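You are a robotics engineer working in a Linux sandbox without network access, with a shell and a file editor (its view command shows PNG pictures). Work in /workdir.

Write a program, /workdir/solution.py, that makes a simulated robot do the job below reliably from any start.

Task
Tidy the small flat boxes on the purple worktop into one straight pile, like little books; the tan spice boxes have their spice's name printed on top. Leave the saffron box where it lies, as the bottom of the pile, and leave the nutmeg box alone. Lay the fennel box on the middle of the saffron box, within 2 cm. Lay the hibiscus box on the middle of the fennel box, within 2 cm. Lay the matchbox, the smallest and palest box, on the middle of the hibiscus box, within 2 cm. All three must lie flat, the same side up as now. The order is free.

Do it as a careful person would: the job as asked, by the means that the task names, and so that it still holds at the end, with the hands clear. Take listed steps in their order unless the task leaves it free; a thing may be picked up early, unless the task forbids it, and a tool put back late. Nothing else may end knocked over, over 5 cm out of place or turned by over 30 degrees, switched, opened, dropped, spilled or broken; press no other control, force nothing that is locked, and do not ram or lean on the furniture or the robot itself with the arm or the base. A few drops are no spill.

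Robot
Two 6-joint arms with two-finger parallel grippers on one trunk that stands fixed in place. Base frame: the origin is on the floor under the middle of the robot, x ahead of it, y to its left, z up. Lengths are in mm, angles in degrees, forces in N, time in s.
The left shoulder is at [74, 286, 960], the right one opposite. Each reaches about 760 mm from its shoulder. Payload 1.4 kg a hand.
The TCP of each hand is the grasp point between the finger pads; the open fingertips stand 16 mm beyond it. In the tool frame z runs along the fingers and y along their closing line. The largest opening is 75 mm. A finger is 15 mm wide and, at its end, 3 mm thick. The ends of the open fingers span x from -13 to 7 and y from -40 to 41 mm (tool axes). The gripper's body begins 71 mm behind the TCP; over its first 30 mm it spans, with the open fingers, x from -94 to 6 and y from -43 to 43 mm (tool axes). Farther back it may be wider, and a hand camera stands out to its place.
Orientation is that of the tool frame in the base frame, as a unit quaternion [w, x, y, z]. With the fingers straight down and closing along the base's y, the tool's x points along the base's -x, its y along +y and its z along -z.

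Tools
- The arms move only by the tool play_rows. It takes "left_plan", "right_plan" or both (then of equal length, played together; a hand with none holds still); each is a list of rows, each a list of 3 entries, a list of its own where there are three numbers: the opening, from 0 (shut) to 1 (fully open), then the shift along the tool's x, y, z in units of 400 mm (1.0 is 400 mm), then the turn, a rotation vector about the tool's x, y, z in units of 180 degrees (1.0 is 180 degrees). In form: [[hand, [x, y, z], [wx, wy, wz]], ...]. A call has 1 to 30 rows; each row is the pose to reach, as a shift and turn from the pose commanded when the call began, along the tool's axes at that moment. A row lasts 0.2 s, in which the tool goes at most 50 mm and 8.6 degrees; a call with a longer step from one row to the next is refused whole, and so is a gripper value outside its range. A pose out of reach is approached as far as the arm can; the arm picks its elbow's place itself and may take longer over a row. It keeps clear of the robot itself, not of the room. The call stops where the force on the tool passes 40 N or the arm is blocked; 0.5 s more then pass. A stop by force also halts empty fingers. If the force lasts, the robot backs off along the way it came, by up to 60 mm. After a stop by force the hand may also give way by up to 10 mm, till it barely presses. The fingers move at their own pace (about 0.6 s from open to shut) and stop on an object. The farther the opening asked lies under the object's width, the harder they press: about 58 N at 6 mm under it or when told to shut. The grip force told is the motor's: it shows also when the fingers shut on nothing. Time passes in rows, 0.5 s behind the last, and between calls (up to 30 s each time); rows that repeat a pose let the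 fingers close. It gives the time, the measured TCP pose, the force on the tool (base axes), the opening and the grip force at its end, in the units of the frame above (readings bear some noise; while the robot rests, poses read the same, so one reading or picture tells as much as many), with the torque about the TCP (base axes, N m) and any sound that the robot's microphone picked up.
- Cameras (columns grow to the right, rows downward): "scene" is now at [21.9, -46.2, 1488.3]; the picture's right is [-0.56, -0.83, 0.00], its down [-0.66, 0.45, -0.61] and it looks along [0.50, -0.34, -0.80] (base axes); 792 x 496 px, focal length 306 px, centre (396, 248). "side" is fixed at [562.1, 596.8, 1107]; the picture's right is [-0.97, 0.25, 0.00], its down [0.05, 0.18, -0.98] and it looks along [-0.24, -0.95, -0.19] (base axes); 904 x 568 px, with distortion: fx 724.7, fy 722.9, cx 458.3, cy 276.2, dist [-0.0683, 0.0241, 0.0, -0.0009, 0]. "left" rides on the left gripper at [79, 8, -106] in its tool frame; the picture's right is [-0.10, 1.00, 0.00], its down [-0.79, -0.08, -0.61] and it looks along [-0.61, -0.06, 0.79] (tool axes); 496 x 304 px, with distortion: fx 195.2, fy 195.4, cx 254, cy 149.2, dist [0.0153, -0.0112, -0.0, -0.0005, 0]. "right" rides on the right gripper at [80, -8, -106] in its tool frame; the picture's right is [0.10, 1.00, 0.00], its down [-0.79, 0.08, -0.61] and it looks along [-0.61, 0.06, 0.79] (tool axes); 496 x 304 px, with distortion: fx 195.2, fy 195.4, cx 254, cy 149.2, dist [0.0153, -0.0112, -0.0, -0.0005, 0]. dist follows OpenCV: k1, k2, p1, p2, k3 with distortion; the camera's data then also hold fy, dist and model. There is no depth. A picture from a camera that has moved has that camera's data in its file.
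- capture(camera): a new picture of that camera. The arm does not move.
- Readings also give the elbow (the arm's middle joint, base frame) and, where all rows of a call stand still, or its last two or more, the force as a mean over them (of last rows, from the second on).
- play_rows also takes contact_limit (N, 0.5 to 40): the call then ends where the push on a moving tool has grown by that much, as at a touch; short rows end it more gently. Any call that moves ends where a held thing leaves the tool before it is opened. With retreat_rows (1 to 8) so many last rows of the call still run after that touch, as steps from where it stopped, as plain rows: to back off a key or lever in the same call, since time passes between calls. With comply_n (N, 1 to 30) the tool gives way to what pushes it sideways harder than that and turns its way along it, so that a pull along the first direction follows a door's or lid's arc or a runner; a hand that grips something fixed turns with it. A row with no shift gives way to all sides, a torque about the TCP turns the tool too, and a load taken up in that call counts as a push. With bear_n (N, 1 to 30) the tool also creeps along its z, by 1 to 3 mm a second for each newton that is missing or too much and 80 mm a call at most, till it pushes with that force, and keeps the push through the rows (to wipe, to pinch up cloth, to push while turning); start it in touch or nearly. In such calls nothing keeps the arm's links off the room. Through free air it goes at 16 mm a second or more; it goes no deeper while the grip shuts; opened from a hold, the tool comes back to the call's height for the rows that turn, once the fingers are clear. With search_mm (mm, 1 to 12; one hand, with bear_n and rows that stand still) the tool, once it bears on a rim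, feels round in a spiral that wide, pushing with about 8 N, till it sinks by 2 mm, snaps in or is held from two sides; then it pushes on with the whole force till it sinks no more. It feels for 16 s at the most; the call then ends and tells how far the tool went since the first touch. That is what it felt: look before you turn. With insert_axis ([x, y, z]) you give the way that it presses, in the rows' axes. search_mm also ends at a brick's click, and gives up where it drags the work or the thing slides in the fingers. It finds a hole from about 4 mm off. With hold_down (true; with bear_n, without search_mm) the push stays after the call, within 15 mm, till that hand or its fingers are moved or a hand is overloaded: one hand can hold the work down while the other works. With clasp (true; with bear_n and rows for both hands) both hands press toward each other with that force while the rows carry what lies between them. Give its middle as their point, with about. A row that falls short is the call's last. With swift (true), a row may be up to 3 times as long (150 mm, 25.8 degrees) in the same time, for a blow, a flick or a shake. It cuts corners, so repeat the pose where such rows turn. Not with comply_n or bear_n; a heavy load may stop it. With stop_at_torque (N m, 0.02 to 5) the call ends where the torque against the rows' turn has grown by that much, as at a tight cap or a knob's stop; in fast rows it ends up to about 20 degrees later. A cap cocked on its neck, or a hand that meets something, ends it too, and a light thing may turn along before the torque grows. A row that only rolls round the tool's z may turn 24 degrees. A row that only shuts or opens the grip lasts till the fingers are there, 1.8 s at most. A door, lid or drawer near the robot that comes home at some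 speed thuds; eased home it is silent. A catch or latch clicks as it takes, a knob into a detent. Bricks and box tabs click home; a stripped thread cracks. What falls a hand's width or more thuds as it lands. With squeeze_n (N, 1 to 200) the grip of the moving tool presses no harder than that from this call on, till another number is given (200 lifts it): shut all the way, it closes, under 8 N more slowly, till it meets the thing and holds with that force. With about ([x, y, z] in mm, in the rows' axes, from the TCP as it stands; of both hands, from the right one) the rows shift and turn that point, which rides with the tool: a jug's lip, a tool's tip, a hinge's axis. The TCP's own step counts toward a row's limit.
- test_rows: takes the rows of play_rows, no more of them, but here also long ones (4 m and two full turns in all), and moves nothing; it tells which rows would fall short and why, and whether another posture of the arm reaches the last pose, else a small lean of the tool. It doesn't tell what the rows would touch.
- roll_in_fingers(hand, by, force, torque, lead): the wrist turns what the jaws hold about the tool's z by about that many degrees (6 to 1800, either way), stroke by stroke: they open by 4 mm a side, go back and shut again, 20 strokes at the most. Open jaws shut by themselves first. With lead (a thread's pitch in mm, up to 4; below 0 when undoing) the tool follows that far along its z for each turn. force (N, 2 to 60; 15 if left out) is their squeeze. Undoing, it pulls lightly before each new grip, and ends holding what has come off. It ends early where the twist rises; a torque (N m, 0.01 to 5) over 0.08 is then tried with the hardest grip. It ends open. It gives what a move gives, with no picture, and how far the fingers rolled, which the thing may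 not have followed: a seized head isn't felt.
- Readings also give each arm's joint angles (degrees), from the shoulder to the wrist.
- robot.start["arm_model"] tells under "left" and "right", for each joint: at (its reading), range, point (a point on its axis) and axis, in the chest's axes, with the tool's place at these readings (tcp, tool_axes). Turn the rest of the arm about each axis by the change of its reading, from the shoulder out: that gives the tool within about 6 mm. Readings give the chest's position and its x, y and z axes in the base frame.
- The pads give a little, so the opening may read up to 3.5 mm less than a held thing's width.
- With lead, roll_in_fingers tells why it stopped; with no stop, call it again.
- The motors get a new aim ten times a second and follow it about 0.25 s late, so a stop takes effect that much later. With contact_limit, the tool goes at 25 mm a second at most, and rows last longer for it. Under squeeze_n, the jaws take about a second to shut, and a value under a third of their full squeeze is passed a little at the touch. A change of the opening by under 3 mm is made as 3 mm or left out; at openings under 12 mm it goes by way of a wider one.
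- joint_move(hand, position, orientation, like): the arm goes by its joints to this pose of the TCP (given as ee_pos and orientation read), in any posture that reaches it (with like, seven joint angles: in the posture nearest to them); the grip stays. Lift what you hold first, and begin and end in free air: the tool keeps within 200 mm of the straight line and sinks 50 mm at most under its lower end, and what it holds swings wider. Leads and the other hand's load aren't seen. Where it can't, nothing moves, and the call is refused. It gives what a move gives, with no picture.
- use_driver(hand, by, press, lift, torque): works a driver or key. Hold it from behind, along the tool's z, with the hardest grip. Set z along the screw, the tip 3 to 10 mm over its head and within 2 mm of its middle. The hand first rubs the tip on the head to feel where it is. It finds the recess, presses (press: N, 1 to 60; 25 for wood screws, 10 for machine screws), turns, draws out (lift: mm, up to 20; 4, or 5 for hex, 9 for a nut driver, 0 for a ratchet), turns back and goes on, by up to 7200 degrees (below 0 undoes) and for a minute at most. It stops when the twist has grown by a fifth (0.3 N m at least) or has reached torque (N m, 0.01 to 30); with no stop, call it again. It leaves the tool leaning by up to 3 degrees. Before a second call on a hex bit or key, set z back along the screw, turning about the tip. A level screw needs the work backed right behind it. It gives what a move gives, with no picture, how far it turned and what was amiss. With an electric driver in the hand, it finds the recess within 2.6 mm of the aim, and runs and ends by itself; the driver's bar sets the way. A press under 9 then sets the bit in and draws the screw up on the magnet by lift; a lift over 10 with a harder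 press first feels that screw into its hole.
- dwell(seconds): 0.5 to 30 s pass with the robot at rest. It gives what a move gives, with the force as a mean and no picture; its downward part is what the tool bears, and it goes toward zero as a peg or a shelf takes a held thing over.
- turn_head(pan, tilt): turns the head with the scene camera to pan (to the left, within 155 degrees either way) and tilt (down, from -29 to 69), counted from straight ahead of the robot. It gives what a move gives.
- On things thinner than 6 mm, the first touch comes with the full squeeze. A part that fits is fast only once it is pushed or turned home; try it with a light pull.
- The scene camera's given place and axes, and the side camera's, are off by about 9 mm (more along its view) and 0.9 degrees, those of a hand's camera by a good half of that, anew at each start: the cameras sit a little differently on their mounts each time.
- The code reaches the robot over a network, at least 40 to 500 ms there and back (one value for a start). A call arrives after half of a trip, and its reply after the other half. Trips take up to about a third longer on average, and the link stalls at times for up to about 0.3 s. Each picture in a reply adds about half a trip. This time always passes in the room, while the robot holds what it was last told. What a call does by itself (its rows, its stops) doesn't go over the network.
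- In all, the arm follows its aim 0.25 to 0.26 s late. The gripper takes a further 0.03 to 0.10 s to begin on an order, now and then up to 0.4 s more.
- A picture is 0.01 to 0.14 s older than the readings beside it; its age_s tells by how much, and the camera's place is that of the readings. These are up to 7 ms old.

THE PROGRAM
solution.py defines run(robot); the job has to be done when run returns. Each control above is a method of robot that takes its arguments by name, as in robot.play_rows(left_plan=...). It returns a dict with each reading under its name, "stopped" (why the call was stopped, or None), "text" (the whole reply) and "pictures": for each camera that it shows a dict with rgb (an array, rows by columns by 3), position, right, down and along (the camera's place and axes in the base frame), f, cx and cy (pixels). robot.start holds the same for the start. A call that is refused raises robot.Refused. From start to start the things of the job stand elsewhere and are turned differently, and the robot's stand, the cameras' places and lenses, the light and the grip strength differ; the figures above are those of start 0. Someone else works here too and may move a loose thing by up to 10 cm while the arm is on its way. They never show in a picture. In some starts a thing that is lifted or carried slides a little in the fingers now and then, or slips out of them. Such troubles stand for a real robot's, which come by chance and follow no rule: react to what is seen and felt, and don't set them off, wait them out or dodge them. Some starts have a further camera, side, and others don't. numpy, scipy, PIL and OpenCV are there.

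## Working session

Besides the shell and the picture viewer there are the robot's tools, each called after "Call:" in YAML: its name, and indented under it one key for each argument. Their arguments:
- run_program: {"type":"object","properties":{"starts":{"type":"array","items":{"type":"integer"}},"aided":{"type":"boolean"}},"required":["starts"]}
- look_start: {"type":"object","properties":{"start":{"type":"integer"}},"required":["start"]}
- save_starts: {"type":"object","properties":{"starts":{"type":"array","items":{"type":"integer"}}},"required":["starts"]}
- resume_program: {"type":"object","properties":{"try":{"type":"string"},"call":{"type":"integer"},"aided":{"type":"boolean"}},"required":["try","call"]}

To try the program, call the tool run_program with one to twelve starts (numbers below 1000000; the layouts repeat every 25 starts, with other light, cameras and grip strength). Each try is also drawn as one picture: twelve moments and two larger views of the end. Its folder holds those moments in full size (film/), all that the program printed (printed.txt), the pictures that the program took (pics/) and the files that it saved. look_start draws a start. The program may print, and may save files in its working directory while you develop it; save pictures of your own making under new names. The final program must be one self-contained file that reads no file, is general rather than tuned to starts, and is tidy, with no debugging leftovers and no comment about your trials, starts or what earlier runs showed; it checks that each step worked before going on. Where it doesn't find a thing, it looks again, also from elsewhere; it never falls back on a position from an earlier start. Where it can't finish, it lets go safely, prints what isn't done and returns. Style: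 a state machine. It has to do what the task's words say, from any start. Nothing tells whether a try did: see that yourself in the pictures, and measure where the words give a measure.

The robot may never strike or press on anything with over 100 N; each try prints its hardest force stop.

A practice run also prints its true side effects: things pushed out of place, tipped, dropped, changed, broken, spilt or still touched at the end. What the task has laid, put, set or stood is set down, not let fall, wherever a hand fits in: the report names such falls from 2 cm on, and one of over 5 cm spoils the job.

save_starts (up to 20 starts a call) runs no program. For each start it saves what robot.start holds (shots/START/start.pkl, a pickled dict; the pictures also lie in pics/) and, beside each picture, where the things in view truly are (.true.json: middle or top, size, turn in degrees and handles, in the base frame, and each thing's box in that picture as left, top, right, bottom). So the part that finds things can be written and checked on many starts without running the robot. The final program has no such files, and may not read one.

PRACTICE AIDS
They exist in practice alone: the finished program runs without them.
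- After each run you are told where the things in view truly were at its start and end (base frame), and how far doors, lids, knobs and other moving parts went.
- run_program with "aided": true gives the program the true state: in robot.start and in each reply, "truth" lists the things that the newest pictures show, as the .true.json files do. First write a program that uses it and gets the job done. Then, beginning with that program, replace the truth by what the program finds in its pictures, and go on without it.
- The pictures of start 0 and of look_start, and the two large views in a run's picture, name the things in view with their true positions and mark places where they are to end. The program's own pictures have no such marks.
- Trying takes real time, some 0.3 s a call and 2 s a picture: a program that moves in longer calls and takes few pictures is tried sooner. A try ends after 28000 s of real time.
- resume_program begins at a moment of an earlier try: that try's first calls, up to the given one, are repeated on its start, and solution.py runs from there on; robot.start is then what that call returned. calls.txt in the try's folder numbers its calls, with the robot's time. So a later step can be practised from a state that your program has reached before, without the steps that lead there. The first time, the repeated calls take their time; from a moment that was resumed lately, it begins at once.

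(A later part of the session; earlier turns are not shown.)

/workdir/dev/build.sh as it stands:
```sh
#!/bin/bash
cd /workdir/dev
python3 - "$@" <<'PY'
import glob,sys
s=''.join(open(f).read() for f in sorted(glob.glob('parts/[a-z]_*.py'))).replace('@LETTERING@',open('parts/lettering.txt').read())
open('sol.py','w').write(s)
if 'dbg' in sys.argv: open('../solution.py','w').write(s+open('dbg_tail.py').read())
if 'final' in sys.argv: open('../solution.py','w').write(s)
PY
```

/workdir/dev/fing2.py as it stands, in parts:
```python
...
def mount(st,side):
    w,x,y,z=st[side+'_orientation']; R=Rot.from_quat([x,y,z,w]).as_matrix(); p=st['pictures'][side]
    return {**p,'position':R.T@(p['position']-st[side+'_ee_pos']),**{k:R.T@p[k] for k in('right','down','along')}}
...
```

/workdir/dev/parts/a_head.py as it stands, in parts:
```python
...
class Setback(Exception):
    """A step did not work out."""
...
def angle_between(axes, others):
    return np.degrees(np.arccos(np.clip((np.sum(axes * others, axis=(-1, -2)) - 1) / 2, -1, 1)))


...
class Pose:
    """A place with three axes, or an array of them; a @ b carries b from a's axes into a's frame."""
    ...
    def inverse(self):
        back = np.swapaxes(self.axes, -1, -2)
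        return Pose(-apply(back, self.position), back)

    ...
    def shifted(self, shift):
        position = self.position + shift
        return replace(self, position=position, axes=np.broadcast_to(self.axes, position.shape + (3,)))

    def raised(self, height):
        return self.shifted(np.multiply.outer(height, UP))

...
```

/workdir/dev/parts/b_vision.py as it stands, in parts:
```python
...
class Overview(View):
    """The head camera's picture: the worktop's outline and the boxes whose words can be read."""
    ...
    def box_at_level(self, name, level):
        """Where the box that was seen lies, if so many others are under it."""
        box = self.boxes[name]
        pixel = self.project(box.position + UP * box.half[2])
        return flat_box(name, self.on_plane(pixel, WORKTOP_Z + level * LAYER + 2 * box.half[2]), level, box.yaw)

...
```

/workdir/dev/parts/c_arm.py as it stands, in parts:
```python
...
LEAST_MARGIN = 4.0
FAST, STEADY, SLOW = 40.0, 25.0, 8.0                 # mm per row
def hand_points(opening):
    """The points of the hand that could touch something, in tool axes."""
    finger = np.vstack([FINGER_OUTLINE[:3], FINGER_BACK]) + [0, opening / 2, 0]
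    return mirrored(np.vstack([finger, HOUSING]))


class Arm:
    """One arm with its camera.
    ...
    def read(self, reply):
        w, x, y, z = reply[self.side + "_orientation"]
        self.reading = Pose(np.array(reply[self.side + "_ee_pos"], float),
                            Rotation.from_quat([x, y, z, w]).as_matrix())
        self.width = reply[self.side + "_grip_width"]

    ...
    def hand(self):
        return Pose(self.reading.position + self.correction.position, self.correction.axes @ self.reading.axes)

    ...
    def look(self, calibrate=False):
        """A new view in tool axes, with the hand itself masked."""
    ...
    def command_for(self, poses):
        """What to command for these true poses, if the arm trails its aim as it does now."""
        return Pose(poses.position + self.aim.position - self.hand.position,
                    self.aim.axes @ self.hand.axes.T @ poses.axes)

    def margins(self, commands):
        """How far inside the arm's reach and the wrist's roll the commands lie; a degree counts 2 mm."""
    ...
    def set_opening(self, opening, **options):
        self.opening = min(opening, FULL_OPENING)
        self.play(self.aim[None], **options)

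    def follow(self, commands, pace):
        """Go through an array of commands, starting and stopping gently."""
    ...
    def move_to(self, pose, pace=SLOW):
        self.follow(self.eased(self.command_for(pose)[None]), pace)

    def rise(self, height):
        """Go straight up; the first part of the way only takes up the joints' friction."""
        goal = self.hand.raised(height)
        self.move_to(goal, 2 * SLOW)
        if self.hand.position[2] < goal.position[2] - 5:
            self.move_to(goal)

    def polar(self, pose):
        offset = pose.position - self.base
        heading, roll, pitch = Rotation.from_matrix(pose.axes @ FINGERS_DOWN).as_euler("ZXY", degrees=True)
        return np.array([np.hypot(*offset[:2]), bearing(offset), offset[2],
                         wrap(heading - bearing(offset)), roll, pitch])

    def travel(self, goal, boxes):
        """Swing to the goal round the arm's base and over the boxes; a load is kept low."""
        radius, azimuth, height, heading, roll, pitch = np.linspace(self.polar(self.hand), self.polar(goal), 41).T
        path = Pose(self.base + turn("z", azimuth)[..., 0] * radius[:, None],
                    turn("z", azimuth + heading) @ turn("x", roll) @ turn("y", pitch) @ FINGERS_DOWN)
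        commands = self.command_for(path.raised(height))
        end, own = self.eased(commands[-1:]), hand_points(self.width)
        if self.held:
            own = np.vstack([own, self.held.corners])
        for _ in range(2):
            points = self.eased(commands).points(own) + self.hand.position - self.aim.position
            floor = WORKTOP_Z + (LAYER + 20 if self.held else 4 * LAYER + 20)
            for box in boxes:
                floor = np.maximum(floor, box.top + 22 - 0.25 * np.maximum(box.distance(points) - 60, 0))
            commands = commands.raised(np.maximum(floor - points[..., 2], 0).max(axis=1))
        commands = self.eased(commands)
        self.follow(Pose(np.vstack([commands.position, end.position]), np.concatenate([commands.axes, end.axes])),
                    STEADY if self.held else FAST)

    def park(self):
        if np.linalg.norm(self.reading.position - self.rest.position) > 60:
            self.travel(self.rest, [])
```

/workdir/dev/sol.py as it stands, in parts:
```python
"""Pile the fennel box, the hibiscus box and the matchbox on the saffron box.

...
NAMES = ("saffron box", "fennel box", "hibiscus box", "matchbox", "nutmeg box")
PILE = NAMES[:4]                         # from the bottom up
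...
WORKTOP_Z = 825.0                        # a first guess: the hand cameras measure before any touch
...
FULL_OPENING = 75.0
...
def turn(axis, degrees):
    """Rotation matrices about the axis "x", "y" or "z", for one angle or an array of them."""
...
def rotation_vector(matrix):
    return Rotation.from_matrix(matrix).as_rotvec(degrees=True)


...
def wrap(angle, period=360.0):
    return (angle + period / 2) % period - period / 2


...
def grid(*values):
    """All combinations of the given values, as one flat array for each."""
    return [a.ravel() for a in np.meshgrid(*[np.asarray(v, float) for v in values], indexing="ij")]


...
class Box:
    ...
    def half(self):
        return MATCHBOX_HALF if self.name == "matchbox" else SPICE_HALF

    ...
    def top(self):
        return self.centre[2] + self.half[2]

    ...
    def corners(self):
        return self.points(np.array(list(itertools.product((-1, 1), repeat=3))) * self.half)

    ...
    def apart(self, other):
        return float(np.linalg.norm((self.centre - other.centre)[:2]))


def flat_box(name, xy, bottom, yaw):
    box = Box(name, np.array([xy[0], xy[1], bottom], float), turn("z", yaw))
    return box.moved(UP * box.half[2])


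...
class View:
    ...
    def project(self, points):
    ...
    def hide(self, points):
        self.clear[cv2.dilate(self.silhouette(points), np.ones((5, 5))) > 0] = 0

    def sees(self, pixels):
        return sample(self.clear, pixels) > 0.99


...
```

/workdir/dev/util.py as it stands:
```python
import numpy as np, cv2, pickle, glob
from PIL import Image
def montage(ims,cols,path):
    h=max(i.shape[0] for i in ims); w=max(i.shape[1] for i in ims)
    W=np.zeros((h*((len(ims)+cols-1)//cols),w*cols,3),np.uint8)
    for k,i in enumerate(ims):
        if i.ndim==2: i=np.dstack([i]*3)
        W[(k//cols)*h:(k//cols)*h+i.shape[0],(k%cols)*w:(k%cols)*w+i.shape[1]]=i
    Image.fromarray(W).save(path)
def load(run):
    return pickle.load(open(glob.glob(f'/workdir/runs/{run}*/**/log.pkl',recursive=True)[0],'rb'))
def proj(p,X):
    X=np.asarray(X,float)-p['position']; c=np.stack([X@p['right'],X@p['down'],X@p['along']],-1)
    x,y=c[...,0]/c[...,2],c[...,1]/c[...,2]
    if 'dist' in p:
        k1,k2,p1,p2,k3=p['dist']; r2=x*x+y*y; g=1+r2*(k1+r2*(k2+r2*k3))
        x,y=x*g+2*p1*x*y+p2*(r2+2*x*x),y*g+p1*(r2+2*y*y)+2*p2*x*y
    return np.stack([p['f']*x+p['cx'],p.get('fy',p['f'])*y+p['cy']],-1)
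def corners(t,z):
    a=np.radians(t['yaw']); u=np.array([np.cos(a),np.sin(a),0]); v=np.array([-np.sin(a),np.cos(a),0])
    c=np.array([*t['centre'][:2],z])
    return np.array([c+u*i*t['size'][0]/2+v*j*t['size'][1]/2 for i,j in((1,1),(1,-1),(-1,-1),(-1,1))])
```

```bash
cd /workdir/dev; cat > parts/d_plan.py <<'EOF'
# ---------------------------------------------------------------------------------------- planning

BEYOND = 100.0                           # the cost of a pose that the arm cannot take
PLAY = 15.0                              # how much wider than a box the fingers open


@dataclass(eq=False)
class Plan:
    """One box's move with one grip: onto the support, or without one onto a free spot."""
    arm: Arm
    box: Box
    width: float
    pick: Pose
    goal: Box
    support: Box
    cost: float


def possible_grips(box, quarter):
    """Hand poses in the box's axes that pinch its long sides or, turned by a quarter, its ends."""
    lean, offset = grid(range(-30, 41, 5), np.linspace(-0.6, 0.6, 9))
    length, width = 2 * (box.half[1::-1] if quarter else box.half[:2])
    over_ground = (3.5 if box.name == "matchbox" else 2.0) + 6.3 * np.abs(np.sin(np.radians(lean)))
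    tips = np.column_stack([offset * length / 2, np.zeros_like(lean), over_ground - box.half[2]])
    axes = turn("y", -lean) @ FINGERS_DOWN
    grips = Pose(np.zeros(3), turn("z", 90 * quarter)) @ Pose(tips - axes @ FINGERTIP, axes)
    return grips, width, (lean / 22) ** 2 + (lean > 35) + (offset / 0.4) ** 2 + 0.5 * quarter


def pose_costs(arm, poses, width, obstacles):
    """What speaks against hand poses: little reach to spare, little room beside other boxes."""
    commands = arm.command_for(poses)
    margin = np.min([*arm.margins(commands), *arm.margins(commands.raised(18.0))], axis=0)
    costs = (np.clip(30 - margin, 0, 30) / 10) ** 2
    costs += (margin < LEAST_MARGIN) * (BEYOND + 5 * (LEAST_MARGIN - margin))
    near = margin > -20
    points = poses[near].points(hand_points(width + PLAY))
    room = np.full(len(points), 16.0)
    for box in obstacles:
        over = np.maximum(points[..., 2] - box.top, 0)
        room = np.minimum(room, np.hypot(box.distance(points), over).min(axis=-1))
    costs[near] += ((16 - room) / 4) ** 2 + BEYOND * (room < 1)
    return costs


def cheapest(poses, costs):
    """For each grip, the cheapest of its variants."""
    index = costs.argmin(axis=0), np.arange(costs.shape[1])
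    return poses[index], costs[index]


def pick_poses(arm, box, grips, width, obstacles):
    """The hand may come a little askew: the closing fingers set the box straight."""
    flip, twist, roll = (v[:, None] for v in grid((0, 180), range(-15, 16, 3), range(-4, 5, 2)))
    axes = turn("z", twist) @ turn("x", roll) @ grips.axes
    askew = Pose(grips.position + (grips.axes - axes) @ FINGERTIP, axes)
    poses = box @ Pose(np.zeros(3), turn("z", flip)) @ askew.raised(0.6 * np.abs(roll))
    effort = angle_between(poses.axes, arm.hand.axes) / 90 + poses.apart(arm.hand) / 300
    return cheapest(poses, pose_costs(arm, poses, width, obstacles) + (twist / 6) ** 2 + (roll / 1.5) ** 2 + effort)


def place_poses(arm, goal, grips, width, obstacles):
    """A box is laid in line with its goal, or as nearly so as the arm's reach allows."""
    skews = [0, 90] + [sign * angle for angle in (2, 4, 6, 9, 12, 16, 24, 40, 60) for sign in (1, -1)]
    flip, skew, roll = (v[:, None] for v in grid((0, 180), skews, range(-6, 7, 2)))
    askew = Pose(np.zeros(3), turn("z", flip + skew) @ turn("x", roll)).raised(0.45 * np.abs(roll))
    poses = goal @ askew @ grips
    untidy = np.minimum((skew / 2.5) ** 2, 25 + np.abs(skew) / 3) + (roll / 2.5) ** 2
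    effort = angle_between(poses.axes, arm.hand.axes) / 180
    return cheapest(poses, pose_costs(arm, poses, width, obstacles) + untidy + effort)


def free_spots(name, worktop, obstacles):
    """Places for the box, in several turns, well inside the worktop and away from other boxes."""
    x, y, yaw = grid(range(310, 600, 30), range(-420, 421, 60), range(0, 180, 30))
    places = np.column_stack([x, y, np.zeros_like(x)])
    outline = worktop[:, :2].astype(np.float32)
    free = np.array([cv2.pointPolygonTest(outline, place, True) > 70 for place in zip(x, y)])
    for box in obstacles:
        free &= box.distance(places) > 85
    return flat_box(name, places[free], 0, yaw[free])


def box_on(name, support):
    box = replace(support, name=name)
    return box.shifted(support.axes[:, 2] * (support.half[2] + box.half[2]))


def plan_move(arms, box, support, boxes, worktop, detour_cost):
    """The best way to bring the box onto the support; without a support, just out of the way."""
    obstacles = [other for other in boxes if other is not box]
    spots = free_spots(box.name, worktop, obstacles)
    either_way = spots[:, None] @ Pose(np.zeros((2, 3)), turn("z", (0, 180)))
    direct, detours, onward = [], [], np.full(len(spots.position), np.inf if support else 0.0)
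    for arm, quarter in itertools.product(arms, (0, 1) if box.name == "matchbox" else (0,)):
        grips, width, grip_costs = possible_grips(box, quarter)
        picks, pick_costs = pick_poses(arm, box, grips, width, obstacles)
        spot_costs = grip_costs + pose_costs(arm, either_way[:, :, None] @ grips, width, obstacles).min(axis=1)
        detours.append((arm, width, picks, pick_costs + spot_costs))
        if support:
            goal = box_on(box.name, support)
            place_costs = place_poses(arm, goal, grips, width, [o for o in obstacles if o is not support])[1]
            onward = np.minimum(onward, (spot_costs + place_costs).min(axis=1))
            costs = pick_costs + grip_costs + place_costs
            direct.append(Plan(arm, box, width, picks[costs.argmin()], goal, support, costs.min()))
    plans = direct
    for arm, width, picks, costs in detours:
        costs = costs + (onward + detour_cost + spots.apart(box) / 200)[:, None]
        if costs.size:
            spot, grip = np.unravel_index(costs.argmin(), costs.shape)
            plans.append(Plan(arm, box, width, picks[grip], spots[spot], None, costs.min()))
    if not plans:
        raise Setback("the worktop has no free spot")
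    return min(plans, key=lambda plan: plan.cost)


def lookout(arm, view, place, support):
    """A pose over or beside the place from which the hand camera sees the support past the load."""
    direction, distance, height = grid(range(0, 360, 30), range(0, 121, 30), (25, 45))
    poses = place.shifted(turn("z", direction)[..., 0] * distance[:, None]).raised(height)
    commands = arm.command_for(poses)
    eased = arm.eased(commands)
    poses = Pose(poses.position + eased.position - commands.position,
                 eased.axes @ np.swapaxes(commands.axes, -1, -2) @ poses.axes)
    face = np.column_stack(grid(np.linspace(-50, 50, 11), np.linspace(-40, 40, 9), [support.half[2]]))
    pixels = view.project(poses.inverse.points(support.points(face)))
    size = np.log([cv2.contourArea(cv2.convexHull(p.astype(np.float32))) + 1 for p in pixels])
    merit = 5 * view.sees(pixels).mean(axis=1) + 0.7 * size - poses.apart(place) / 150 - height / 100
    outside = arm.margins(eased)[1] < LEAST_MARGIN
    return poses[np.argmax(merit - 9 * outside)]


EOF
cat > parts/e_job.py <<'EOF'
# ----------------------------------------------------------------------------------------- the job

HEAD_POSES = ((0, 52), (0, 62), (20, 50), (-20, 50))         # pan and tilt
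SQUEEZE = 20.0                           # N
MOST_APPROACHES, MOST_SETBACKS = 40, 12


class State(Enum):
    SURVEY = auto()                      # park the arms and find the boxes with the head camera
    CHOOSE = auto()                      # judge the pile and plan the next move
    APPROACH = auto()                    # hover over the box and measure it with the hand camera
    GRIP = auto()
    LIFT = auto()
    CARRY = auto()
    AIM = auto()                         # measure the pile and the load in one picture
    SET_DOWN = auto()
    RELEASE = auto()
    CHECK = auto()                       # measure where the box has come to lie
    RECOVER = auto()
    GIVE_UP = auto()
    DONE = auto()


class Job:
    """The state machine: each state is the method of its name, which gives the next state."""

    def __init__(self, robot):
        self.robot = robot
        self.arms = [Arm(robot, side) for side in SIDES]
        self.overview = self.plan = self.view = None
        self.boxes = {}                  # the boxes in sight, by name
        self.task = None                 # the names of the box to move and of its support
        self.covered = set()             # the boxes on which another has been laid
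        self.skews = dict.fromkeys(PILE, 0.0)    # how far each was laid turned on its support
        self.crooked = False             # whether the box laid last was measured to lie badly
        self.detours = dict.fromkeys(PILE, 0)
        self.piled = 0                   # how many boxes are known to lie right on the saffron box
        self.approaches = self.setbacks = 0

    def run(self):
        state = State.SURVEY
        while state is not State.DONE:
            try:
                state = getattr(self, state.name.lower())()
            except (Setback, self.robot.Refused) as trouble:
                print(f"{state.name}: {trouble}")
                self.setbacks += 1
                state = State.RECOVER if self.setbacks <= MOST_SETBACKS else State.GIVE_UP

    # Steps that several states share.

    def replan(self):
        name, support = self.task
        self.plan = plan_move(self.arms, self.boxes[name], self.boxes.get(support), self.boxes.values(),
                              self.overview.worktop, detour_cost=4 * (1 + self.detours[name]) ** 2)

    def locate(self, view, box, radius):
        """Find the box with the hand camera, and learn from it where the hand truly is."""
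        arm = self.plan.arm
        seen = find_box(view, arm.hand.inverse @ box, radius)
        if not seen:
            return None
        if seen.axes[:, 0] @ (arm.hand.inverse @ box).axes[:, 0] < 0:
            seen = replace(seen, axes=seen.axes * [-1, -1, 1])
        measured = arm.hand @ seen
        if angle_between(measured.axes, box.axes) + abs(measured.position[2] - box.position[2]) / 2 > 12:
            return measured              # it is the box that lies otherwise than was thought
        arm.correct(box @ seen.inverse)
        return box

    def steer(self, height, sideways, upward):
        """Bring the hand to that height over the planned grip, within the two tolerances."""
        arm, box, goal = self.plan.arm, self.plan.box, self.plan.pick.raised(height)
        for _ in range(5):
            arm.move_to(goal)
            if self.locate(arm.look(), box, 15) is not box:
                raise Setback(f"the {box.name} is no longer where it was")
            miss = arm.hand.points(FINGERTIP[None])[0] - goal.points(FINGERTIP[None])[0]
            if (abs(miss @ goal.axes[:, 1]) < sideways and abs(miss[2]) < upward and np.linalg.norm(miss) < 7
                    and abs(wrap(arm.hand.yaw - goal.yaw)) < 3):
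                return
            if arm.reading.position[2] > arm.aim.position[2] + 15:
                break
        raise Setback(f"the fingers do not get round the {box.name}")

    def gripping(self):
        return self.plan.arm.opening == 0 and abs(self.plan.arm.width - self.plan.width) < 6

    def measure_load(self):
        """Check that the box is still held and measure how; the view keeps it masked."""
        arm = self.plan.arm
        self.view = arm.look()
        seen = find_box(self.view, arm.held, 25) if self.gripping() else None
        if not seen:
            raise Setback(f"the {arm.held.name} is not in the grip as it was")
        arm.held = seen
        self.view.hide(seen.corners)

    def place_pose(self):
        plan = self.plan
        obstacles = [box for box in self.boxes.values() if box.name not in (plan.box.name, self.task[1])]
        poses, costs = place_poses(plan.arm, plan.goal, plan.arm.held.inverse[None], plan.width, obstacles)
        if costs[0] >= BEYOND:
            raise Setback(f"the place for the {plan.box.name} is out of reach with this grip")
        return poses[0]

    def other_boxes(self):
        return [box for box in self.boxes.values() if box.name != self.plan.box.name]

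    # The states.

    def survey(self):
        for arm in self.arms:
            arm.park()
        overviews = []
        for pan, tilt in HEAD_POSES:
            self.robot.turn_head(pan=pan, tilt=tilt)
            overviews.append(Overview(self.robot.capture(camera="scene")["pictures"]["scene"]))
            if set(NAMES) <= self.covered | set(overviews[-1].boxes):
                break
        self.overview = max(overviews, key=lambda overview: len(overview.boxes))
        self.boxes, level = {}, 0
        for name in NAMES:
            if name in self.overview.boxes:
                self.boxes[name] = self.overview.box_at_level(name, level)
            level = level + 1 if name in self.covered and name not in self.boxes else 0
        return State.CHOOSE

    def choose(self):
        in_sight = [name for name in PILE if name in self.boxes]
        under = PILE[:PILE.index(in_sight[0])] if in_sight else PILE
        if not self.covered.issuperset(under):
            raise Setback("the pile is not to be seen")
        top, self.piled = self.boxes[in_sight[0]], len(under)
        pile = [top]
        for level in reversed(range(len(under))):
            pile.append(flat_box(under[level], top.position, level, pile[-1].yaw - self.skews[pile[-1].name]))
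        if under and (self.crooked or self.overview.overhang(pile, self.boxes.values()) > 14):
            print(f"The {top.name} does not lie right: it is laid anew.")
            self.piled -= 1
            self.task = top.name, None
        elif top.name == PILE[-1]:
            print("The pile is done.")
            return State.DONE
        elif PILE[len(under) + 1] in self.boxes:
            self.task = PILE[len(under) + 1], top.name
        elif PILE[len(under) + 1] in self.covered and len(in_sight) > 1:
            self.task = in_sight[1], None
        else:
            raise Setback(f"the {PILE[len(under) + 1]} is not to be seen")
        self.replan()
        return State.APPROACH

    def approach(self):
        self.approaches += 1
        if self.approaches > MOST_APPROACHES:
            return State.GIVE_UP
        arm, name, hovered = self.plan.arm, self.plan.box.name, self.plan.pick
        arm.travel(hovered.raised(45), self.boxes.values())
        view = arm.look(calibrate=True)
        box = self.locate(view, self.boxes[name], 55)
        if not box or np.linalg.norm(arm.correction.position) > 40:
            raise Setback(f"the {name} is not where it was seen")
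        for other in self.other_boxes():
            seen = find_box(view, arm.hand.inverse @ other, 45) if other.apart(box) < 170 else None
            if seen:
                self.boxes[other.name] = replace(other, position=(arm.hand @ seen).position)
        self.boxes[name] = box
        self.replan()
        if self.plan.arm is not arm:
            arm.park()
            return State.APPROACH
        if self.plan.cost >= BEYOND:
            raise Setback(f"no grip brings the {name} to the pile")
        return State.GRIP if angle_between(self.plan.pick.axes, hovered.axes) < 20 else State.APPROACH

    def grip(self):
        arm, box = self.plan.arm, self.plan.box
        arm.set_opening(self.plan.width + PLAY)
        arm.move_to(self.plan.pick.raised(35), 2 * SLOW)
        self.steer(height=2 * box.half[2] + 4, sideways=2.0, upward=4.0)
        self.steer(height=0.0, sideways=5.0, upward=1.8)
        arm.set_opening(0.0, squeeze_n=SQUEEZE)
        if not self.gripping():
            raise Setback(f"the fingers have not closed on the {box.name}")
        arm.held, self.crooked = arm.hand.inverse @ box, False
        return State.LIFT

    def lift(self):
        self.plan.arm.rise(30)
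        self.measure_load()
        return State.CARRY

    def carry(self):
        arm, support, place = self.plan.arm, self.plan.support, self.place_pose()
        arm.travel(lookout(arm, self.view, place, support) if support else place.raised(25), self.other_boxes())
        return State.AIM if support else State.SET_DOWN

    def aim(self):
        arm, support = self.plan.arm, self.plan.support
        self.measure_load()
        located = self.locate(self.view, support, 45)
        if not located:
            seen = find_box(self.view, arm.hand.inverse @ support, 130, range(0, 180, 5))
            if not seen:
                raise Setback(f"the {support.name} is not where it was seen")
            located = arm.hand @ seen
        self.boxes[support.name] = self.plan.support = located
        self.plan.goal = box_on(arm.held.name, located)
        if located.apart(support) > 25:
            return State.CARRY
        arm.travel(self.place_pose().raised(22), self.other_boxes())
        return State.SET_DOWN

    def set_down(self):
        arm = self.plan.arm
        self.measure_load()
        place = self.place_pose()
        for height in (14, 10, 8):
            arm.move_to(place.raised(height))
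            if arm.hand.apart(place) < 1.5 and arm.hand.position[2] < place.position[2] + 14:
                break
        if not arm.touch(place.position[2], 8 if self.plan.support else 14):
            raise Setback(f"the {arm.held.name} meets nothing where it should come to rest")
        return State.RELEASE

    def release(self):
        arm = self.plan.arm
        arm.set_opening(self.plan.width + PLAY)
        if arm.width < self.plan.width + PLAY / 2:
            raise Setback("the fingers have not opened")
        arm.held = None
        if self.plan.support:
            self.covered.add(self.plan.support.name)
        else:
            self.detours[self.plan.box.name] += 1
        arm.rise(45)
        arm.set_opening(FULL_OPENING)
        return State.CHECK if self.plan.support else State.SURVEY

    def check(self):
        arm, goal = self.plan.arm, self.plan.goal
        seen = find_box(arm.look(), arm.hand.inverse @ goal, 40, range(0, 180, 5))
        if seen:
            laid = goal.inverse @ arm.hand @ seen
            offset = np.linalg.norm(laid.position[:2])
            self.skews[laid.name] = laid.yaw
            self.crooked = offset > 13 or laid.tilt > 7
            print(f"The {laid.name} lies {offset:.0f} mm from the middle of the {self.plan.support.name}.")
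        return State.SURVEY

    def recover(self):
        """Put a load back where it came from, or else draw the empty hand back; then look anew."""
        if not self.plan:
            return State.SURVEY
        arm = self.plan.arm
        if arm.held and self.gripping():
            if self.plan.goal is self.plan.box:
                arm.lower_load()
                return State.RELEASE
            self.plan = replace(self.plan, goal=self.plan.box, support=None)
            arm.rise(15)
            return State.CARRY
        arm.withdraw()
        arm.correction = replace(arm.correction, position=np.zeros(3))
        self.plan = None
        return State.SURVEY

    def give_up(self):
        for arm in self.arms:
            for step in (arm.lower_load, arm.withdraw, arm.park):
                try:
                    step()
                except (Setback, self.robot.Refused) as trouble:
                    print(trouble)
        for name, support in list(zip(PILE[1:], PILE))[self.piled:]:
            print(f"Not done: the {name} is not known to lie on the {support}.")
        return State.DONE


def run(robot):
    Job(robot).run()
EOF
python3 - <<'EOF'
import re
s=open('parts/c_arm.py').read()
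a=s.index('    def rise('); b=s.index('    def polar(')
s=s[:a]+'''    def rise(self, height):
        """Go straight up; a second move makes up for what the joints' friction has swallowed."""
        goal = self.hand.raised(height)
        self.follow(self.eased(self.command_for(self.hand.raised(np.linspace(0, height, 8)))), 2 * SLOW)
        if self.hand.position[2] < goal.position[2] - 5:
            self.move_to(goal)

    def touch(self, height, doubt):
        """Sink in short steps till the hand stalls, then stop pressing; tells if that was near height."""
        slack = self.reading.position[2] - self.aim.position[2]
        while self.hand.position[2] > height - doubt:
            before, gap = self.reading.position[2], self.hand.position[2] - height
            self.follow(self.eased(self.aim.raised(-np.clip([gap], 4, 10))), SLOW)
            pressed = self.reading.position[2] - self.aim.position[2] - slack
            arrived = self.hand.position[2] < height + doubt * 0.7
            if self.reading.position[2] > before - 1.5 and pressed > (5 if arrived else 18):
                self.follow(self.aim.raised([pressed]), SLOW)
                return arrived
        return False

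    def lower_load(self):
        """Let the load down right where it is, onto whatever is there."""
        if self.held and self.width > 10:
            self.touch(self.hand.position[2] + WORKTOP_Z - (self.hand @ self.held).corners[:, 2].min(), 15)

    def withdraw(self):
        """Let go and lift the hand clear; fingers that are shut on nothing open only up there."""
        self.held = None
        if self.width > 10 and self.opening == 0:
            self.set_opening(self.width + 12)
        self.rise(np.clip(WORKTOP_Z + 110 - self.hand.position[2], 5, 80))
        self.set_opening(FULL_OPENING)

'''+s[b:]
open('parts/c_arm.py','w').write(s)
EOF
cat > dbg_tail.py <<'EOF'


# ======================================================================== development logging only
import pickle, time, traceback
np.set_printoptions(precision=1, suppress=True, linewidth=220)
LOG, FINDS, NOW = [], [], {"state": "", "truth": {}, "clock": 0, "pic": -1}


class Logged:
    def __init__(self, robot):
        self.robot, self.start, self.Refused = robot, robot.start, robot.Refused

    def __getattr__(self, name):
        def call(**k):
            r = getattr(self.robot, name)(**k)
            LOG.append((name, NOW["state"], dict(r), k))
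            NOW["clock"] = r.get("clock", NOW["clock"])
            if name == "capture":
                NOW["pic"] = len(LOG) - 1
            for t in r.get("truth", []) or []:
                if "size" in t:
                    old = NOW["truth"].get(t["name"])
                    if old and np.linalg.norm(np.subtract(old["centre"], t["centre"])) > 1.5 and name == "capture":
                        print("      TRUTH", t["name"], old["centre"], "->", t["centre"], "yaw", t["yaw"], "tilt", t["tilt"])
                    NOW["truth"][t["name"]] = t
            return r
        return call


def euler(R):
    e = Rotation.from_matrix(R @ FINGERS_DOWN).as_euler("ZXY", degrees=True)
    return np.array([e[0], -e[2], e[1]])


_play = Arm.play
def play(self, poses, **o):
    try:
        _play(self, poses, **o)
    finally:
        r = LOG[-1][2]
        print(f"    {len(LOG):3} t{NOW['clock']:.0f} {self.side[0]} n{len(poses.position):2} hand", self.hand.position, euler(self.hand.axes),
              "lag", self.reading.position - self.aim.position, rotation_vector(self.reading.axes @ self.aim.axes.T),
              "m", np.array([m.min() for m in self.margins(poses)]), "w", self.width, "F", r.get(self.side + "_contact_force"), r.get("stopped") or "")
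Arm.play = play

_find = find_box
def find_box(view, near, radius, *a, **k):
    b = _find(view, near, radius, *a, **k)
    FINDS.append((NOW["pic"], NOW["state"], near.name, (near.position, near.axes), radius, b and (b.position, b.axes, b.score),
                  (view.camera.position, view.camera.axes), np.packbits(view.clear > 0)))
    if b:
        d = near.inverse @ b
        print(f"      find {near.name[:4]} pic {NOW['pic']} score {b.score:.2f} in tool", b.position, "vs expected", d.position, f"yaw {wrap(d.yaw,180):.1f} tilt {d.tilt:.1f}")
    else:
        print(f"      find {near.name[:4]} pic {NOW['pic']} NONE r={radius}")
    return b

_correct = Arm.correct
def correct(self, hand):
    _correct(self, hand)
    print("      corr", self.correction.position, rotation_vector(self.correction.axes), "hand", self.hand.position, euler(self.hand.axes),
          "mount", self.mount.position - self.nominal_mount.position)
Arm.correct = correct

_replan = Job.replan
def replan(self):
    _replan(self)
    p = self.plan
    g = p.box.inverse @ p.pick
    print(f"  PLAN {p.box.name} {p.arm.side} cost {p.cost:.1f} w {p.width} pick", p.pick.position, euler(p.pick.axes), "in box", g.position, euler(g.axes),
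          "->", p.support.name if p.support else "SPOT", p.goal.position, round(float(p.goal.yaw)))
Job.replan = replan

_over = Overview.overhang
def overhang(self, *a):
    v = _over(self, *a)
    print(f"  overhang {v:.1f}")
    return v
Overview.overhang = overhang

def wrap_state(name):
    f = getattr(Job, name)
    def g(self):
        NOW["state"] = name
        print(f"== {name} t={NOW['clock']}")
        out = f(self)
        if name == "survey":
            for b in self.boxes.values():
                print("  ", b.name, b.position, round(float(b.yaw), 1), round(self.overview.boxes[b.name].score, 2))
        return out
    setattr(Job, name, g)
for s in State:
    if s is not State.DONE:
        wrap_state(s.name.lower())


def run(robot):
    job = None
    try:
        job = Job(Logged(robot))
        job.run()
    except Exception:
        traceback.print_exc()
        print(traceback.format_exc())
    finally:
        pickle.dump((robot.start, LOG, FINDS), open("log.pkl", "wb"))
        print("\n" * 3 + "calls", len(LOG), "clock", NOW["clock"], "setbacks", job and job.setbacks, "detours", job and sum(job.detours.values()))
EOF
bash build.sh; cat > t_plan.py <<'EOF'
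import time, sys, pickle, json
from util import *
from sol import *
import sol
np.set_printoptions(precision=1,suppress=True,linewidth=200)
def euler(R):
    e = Rotation.from_matrix(R @ FINGERS_DOWN).as_euler("ZXY", degrees=True)
    return np.array([e[0], -e[2], e[1]])
class Fake:
    def __init__(s,st): s.start=st
    def capture(s,camera): return s.start
for s in (25,26,27,28,29,30,31,32,33,34,35,37):
    st,L=load(f'006_start{s}')
    r=[r for n,t,r in L if t=='survey' and n=='capture'][0]
    t0=time.time(); ov=Overview(r['pictures']['scene']); t1=time.time()
    arms=[Arm(Fake(st),side) for side in SIDES]
    for a in arms: a.aim=a.reading=a.rest
    B={n:ov.box_at_level(n,0) for n in ov.boxes}
    print(s,len(B),'%.1fs'%(t1-t0),'overhang',[round(float(ov.overhang([b],B.values())),1) for b in B.values() if b.name!='matchbox'])
    for t in r['truth']:
        if 'size' in t: B[t['name']]=flat_box(t['name'],np.array(t['centre']),0,t['yaw'])
    for k in (1,2,3):
        for leg in range(3):
            t0=time.time()
            p=plan_move(arms,B[PILE[k]],B[PILE[k-1]],B.values(),ov.worktop,4*(1+leg)**2)
            g=p.box.inverse@p.pick
            print(f"   {p.box.name[:4]} {p.arm.side:5} cost {p.cost:5.1f} w {p.width}", p.box.position[:2], "in box", g.position, euler(g.axes),"->", p.support.name[:4] if p.support else "SPOT", p.goal.position, round(float(p.goal.yaw)),'%.1fs'%(time.time()-t0))
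            B[PILE[k]]=p.goal
            if p.support: del B[PILE[k-1]]; break
EOF
python3 t_plan.py
```

```text
25 5 1.9s overhang [3.4, 3.6, 2.2, 3.3]
   fenn right cost  17.8 w 60.0 [ 606. -332.] in box [-3.8 -3.1 11.5] [15. 40.  2.] -> saff [576. -67. 849.] -2 0.6s
   hibi right cost   5.3 w 60.0 [463.  -3.] in box [14.  0. 11.] [180.  30.   0.] -> fenn [576. -67. 865.] -2 0.6s
   matc right cost   4.3 w 36.0 [ 448. -164.] in box [-9.2  0.  13.2] [-0. 35.  0.] -> hibi [576. -67. 880.] -2 1.0s
26 5 1.6s overhang [2.1, 2.4, 4.7, 2.0]
   fenn left  cost   3.9 w 60.0 [451.  41.] in box [-5.5  0.  11.2] [-0. 20.  0.] -> saff [580. 260. 849.] -19 1.0s
   hibi left  cost   3.4 w 60.0 [398. 211.] in box [ 5.5 -0.3 11.2] [177.  20.   0.] -> fenn [580. 260. 865.] -19 0.7s
   matc left  cost   3.1 w 36.0 [476. 152.] in box [ 9.4  0.  13.7] [180.  20.   0.] -> hibi [580. 260. 880.] -19 1.6s
27 5 1.8s overhang [2.6, 3.6, 2.2, 3.2]
   fenn left  cost   3.5 w 60.0 [359.  89.] in box [-10.1   0.   11.1] [-0. 15.  0.] -> saff [537. 122. 849.] -35 1.2s
   hibi left  cost   2.5 w 60.0 [424. 402.] in box [ 5.5  0.  11.2] [180.  20.   0.] -> fenn [537. 122. 865.] -35 0.9s
   matc left  cost   2.7 w 36.0 [439. 260.] in box [ 5.5  0.  13.7] [180.  20.   0.] -> hibi [537. 122. 880.] -35 1.7s
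28 5 1.5s overhang [2.1, 2.2, 2.1, 2.4]
   fenn right cost   2.6 w 60.0 [ 417. -196.] in box [-8.8 -0.1 10.9] [ 3. 10.  0.] -> saff [ 515. -132.  849.] -153 1.1s
   hibi right cost   4.8 w 60.0 [427.  89.] in box [ 6.8  0.  11.2] [180.  25.   0.] -> fenn [ 515. -132.  865.] -153 0.9s
   matc right cost   3.3 w 36.0 [411. -27.] in box [-4.1  0.  13.6] [-0. 15.  0.] -> hibi [ 515. -132.  880.] -153 1.7s
29 5 1.5s overhang [4.2, 2.6, 2.6, 2.7]
   fenn right cost   1.8 w 60.0 [ 439. -231.] in box [ 0.  0. 10.] [-0. -0.  0.] -> saff [480. -94. 849.] -69 1.0s
   hibi right cost   5.7 w 60.0 [489.  11.] in box [12.8  0.  11.2] [180.  25.   0.] -> fenn [480. -94. 865.] -69 0.8s
   matc right cost   3.0 w 36.0 [406.   6.] in box [-1.4  0.  13. ] [-0.  5.  0.] -> hibi [480. -94. 880.] -69 1.6s
30 5 1.5s overhang [2.1, 1.8, 2.1, 2.2]
   fenn right cost   2.9 w 60.0 [ 547. -407.] in box [-2.8  0.  10.9] [180. -10.   0.] -> saff [ 534. -152.  849.] -85 0.9s
   hibi right cost   3.8 w 60.0 [379. -45.] in box [-2.8  0.  10.9] [180. -10.   0.] -> fenn [ 534. -152.  865.] -85 0.8s
   matc right cost   4.1 w 53.0 [ 453. -168.] in box [ 0.3  8.2 13.7] [-93.  20.   0.] -> hibi [ 534. -152.  880.] -85 1.2s
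31 5 1.5s overhang [2.7, 3.9, 2.9, 4.2]
   fenn right cost  15.1 w 60.0 [ 600. -101.] in box [16.  -2.6 11.5] [168.  40.  -2.] -> saff [569.  24. 849.] 9 0.8s
   hibi left  cost   6.1 w 60.0 [522. 181.] in box [-21.2   0.   10.7] [-0. 35.  0.] -> fenn [569.  24. 865.] 9 0.8s
   matc left  cost   7.2 w 36.0 [432.  82.] in box [10.3  0.  12.8] [180.  40.   0.] -> hibi [569.  24. 880.] 9 1.6s
32 5 1.6s overhang [2.8, 2.5, 2.3, 2.6]
   fenn right cost   6.9 w 60.0 [ 567. -146.] in box [ 9.1 -1.  10.7] [174.  35.   0.] -> saff [509. -29. 849.] 178 0.6s
   hibi left  cost   4.5 w 60.0 [424. 226.] in box [-14.   0.  11.] [-0. 30.  0.] -> fenn [509. -29. 865.] 178 0.6s
   matc left  cost   4.8 w 36.0 [422.  74.] in box [ 9.2 -0.  13.2] [180.  35.   0.] -> hibi [509. -29. 880.] 178 1.3s
33 5 1.6s overhang [2.7, 2.4, 2.2, 2.4]
   fenn right cost  12.9 w 60.0 [ 589. -155.] in box [ 7.9 -1.3 11. ] [ -9. -30.   0.] -> SPOT [460. -60. 833.] 120 0.9s
   fenn left  cost   4.3 w 60.0 [460. -60.] in box [ 6.8  0.  11.2] [180.  25.   0.] -> saff [560.  97. 849.] 2 1.0s
   hibi left  cost   4.0 w 60.0 [446. 156.] in box [-6.8  0.  11.2] [-0. 25.  0.] -> fenn [560.  97. 865.] 2 0.9s
   matc left  cost   4.0 w 36.0 [401.  52.] in box [-10.7   0.   13.7] [-0. 25.  0.] -> hibi [560.  97. 880.] 2 1.3s
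34 5 1.6s overhang [3.0, 6.1, 4.3, 3.3]
   fenn right cost   5.6 w 60.0 [ 536. -177.] in box [15.2  0.  10.7] [180.  35.   0.] -> saff [546.  31. 849.] -175 0.7s
   hibi left  cost   4.0 w 60.0 [486. 270.] in box [14.  0. 11.] [180.  30.   0.] -> fenn [546.  31. 865.] -175 0.9s
   matc left  cost   5.8 w 36.0 [401.  33.] in box [-9.2  0.  13.2] [-0. 35.  0.] -> hibi [546.  31. 880.] -175 1.5s
35 5 1.5s overhang [2.6, 2.2, 2.4, 3.4]
   fenn right cost  11.1 w 60.0 [ 550. -272.] in box [ 8.  -0.4 11. ] [ -3. -30.   0.] -> saff [ 587. -111.  849.] 92 0.5s
   hibi right cost  13.5 w 60.0 [463. -17.] in box [14.   0.8 11. ] [  6. -30.   0.] -> fenn [ 587. -111.  865.] 92 0.5s
   matc right cost   4.6 w 53.0 [ 428. -292.] in box [ 0.   8.  13.5] [-90.  30.   0.] -> hibi [ 587. -111.  880.] 92 0.8s
37 5 1.4s overhang [0.0, 2.2, 2.3, 2.1]
   fenn right cost   4.4 w 60.0 [ 461. -193.] in box [12.8  0.  11.2] [ -0. -25.   0.] -> saff [ 610. -289.  849.] -117 0.7s
   hibi right cost   7.6 w 60.0 [516.  27.] in box [18.7  0.7 11.2] [  6. -25.   0.] -> fenn [ 610. -289.  865.] -117 0.7s
   matc right cost   4.2 w 53.0 [404. -90.] in box [ 0.   8.  13.5] [-90.  30.   0.] -> hibi [ 610. -289.  880.] -117 1.3s
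```

```bash
cd /workdir/dev; bash build.sh dbg; python3 -c "import ast;ast.parse(open('../solution.py').read())"
```

```text
(no output)
```

Call:
run_program:
  starts: [4]
  aided: true

```text
start 4: the program ran to its end; ended at 120 s after 101 calls; force stops 0; side effects: none; picture: runs/007_start4/film.png
truly, at the start (base frame, mm): fennel box middle [439.0, -231.0, 833.0], turned -90.0 degrees; saffron box middle [480.0, -94.0, 833.0], turned -69.0 degrees; hibiscus box middle [489.0, 11.0, 833.0], turned -90.0 degrees; matchbox middle [406.0, 6.0, 832.0], turned 0.0 degrees; nutmeg box middle [640.0, -88.0, 833.0], turned -90.0 degrees
truly, at the end (base frame, mm): fennel box middle [480.0, -91.0, 849.0], turned -69.0 degrees; saffron box middle [480.0, -94.0, 833.0], turned -69.0 degrees; hibiscus box middle [553.0, -39.0, 833.0], turned -71.0 degrees; matchbox middle [406.0, 6.0, 832.0], turned 0.0 degrees; nutmeg box middle [640.0, -88.0, 833.0], turned -90.0 degrees; oven knob middle [322.0, 718.0, 734.0], turned to 0.0 degrees (shut 0.0, open 210.0); cooker gas valve middle [881.0, 177.0, 1047.0], turned to 0.0 degrees (shut 0.0, open 90.0)
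truly, parts that move: oven knob turns from 0 (shut) to 210 (open) degrees: 0 at the start, 0 to 0 on the way, 0 at the end; middle corner cupboard door turns from 0 (shut) to 100 (open) degrees: 0 at the start, 0 to 0 on the way, 0 at the end; cooker gas valve turns from 0 (shut) to 90 (open) degrees: 0 at the start, 0 to 0 on the way, 0 at the end
.4] w 75.0 F [6.0, 2.2, 1.2] 
SURVEY: row 10 steps farther than a row can; nothing moved
== recover t=115.7
== survey t=115.7
     85 t116 r n23 hand [548.3 -53.7 936. ] [108.6  25.9 -14.7] lag [-0.5 -1.  -7.8] [-0.3  0.7  0.1] m [ 5.7 73.4] w 75.0 F [6.0, 2.2, 1.2] 
SURVEY: row 10 steps farther than a row can; nothing moved
== recover t=115.7
== survey t=115.7
     85 t116 r n23 hand [548.3 -53.7 936. ] [108.6  25.9 -14.7] lag [-0.5 -1.  -7.8] [-0.3  0.7  0.1] m [ 5.7 73.4] w 75.0 F [6.0, 2.2, 1.2] 
SURVEY: row 10 steps farther than a row can; nothing moved
== recover t=115.7
== survey t=115.7
     85 t116 r n23 hand [548.3 -53.7 936. ] [108.6  25.9 -14.7] lag [-0.5 -1.  -7.8] [-0.3  0.7  0.1] m [ 5.7 73.4] w 75.0 F [6.0, 2.2, 1.2] 
SURVEY: row 10 steps farther than a row can; nothing moved
== recover t=115.7
== survey t=115.7
     85 t116 r n23 hand [548.3 -53.7 936. ] [108.6  25.9 -14.7] lag [-0.5 -1.  -7.8] [-0.3  0.7  0.1] m [ 5.7 73.4] w 75.0 F [6.0, 2.2, 1.2] 
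SURVEY: row 10 steps farther than a row can; nothing moved
== recover t=115.7
== survey t=115.7
     85 t116 r n23 hand [548.3 -53.7 936. ] [108.6  25.9 -14.7] lag [-0.5 -1.  -7.8] [-0.3  0.7  0.1] m [ 5.7 73.4] w 75.0 F [6.0, 2.2, 1.2] 
SURVEY: row 10 steps farther than a row can; nothing moved
== recover t=115.7
== survey t=115.7
     85 t116 r n23 hand [548.3 -53.7 936. ] [108.6  25.9 -14.7] lag [-0.5 -1.  -7.8] [-0.3  0.7  0.1] m [ 5.7 73.4] w 75.0 F [6.0, 2.2, 1.2] 
SURVEY: row 10 steps farther than a row can; nothing moved
== give_up t=115.7
     86 t118 l n 1 hand [ 249.1  440.6 1001.7] [30.2 -0.2  0.1] lag [-0.9  0.6 -3.3] [-0.1  0.2  0.2] m [ 15.8 225.2] w 75.0 F [-3.3, -2.1, -3.7] 
     87 t119 l n 1 hand [ 249.3  440.6 1001.7] [30.2 -0.2  0.1] lag [-0.7  0.6 -3.3] [-0.1  0.2  0.2] m [ 15.8 225.2] w 75.0 F [-2.7, -1.5, -1.4] 
     88 t119 r n 1 hand [546.8 -54.6 937.2] [108.5  25.8 -14.4] lag [ -1.3  -1.7 -11.6] [-0.6  1.1  0.1] m [ 4.4 72.7] w 75.0 F [-1.3, -0.3, -2.3] 
     89 t120 r n 1 hand [546.9 -54.6 937.4] [108.5  25.8 -14.4] lag [ -1.2  -1.7 -11.4] [-0.6  1.1  0.1] m [ 4.4 72.7] w 75.0 F [-0.5, -0.2, -1.6] 
     89 t120 r n22 hand [546.9 -54.6 937.4] [108.5  25.8 -14.4] lag [ -1.2  -1.7 -11.4] [-0.6  1.1  0.1] m [ 5.4 73.4] w 75.0 F [-0.5, -0.2, -1.6] 
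row 9 steps farther than a row can; nothing moved
Not done: the hibiscus box is not known to lie on the fennel box.
Not done: the matchbox is not known to lie on the hibiscus box.



calls 89 clock 120.2 setbacks 13 detours 1
```

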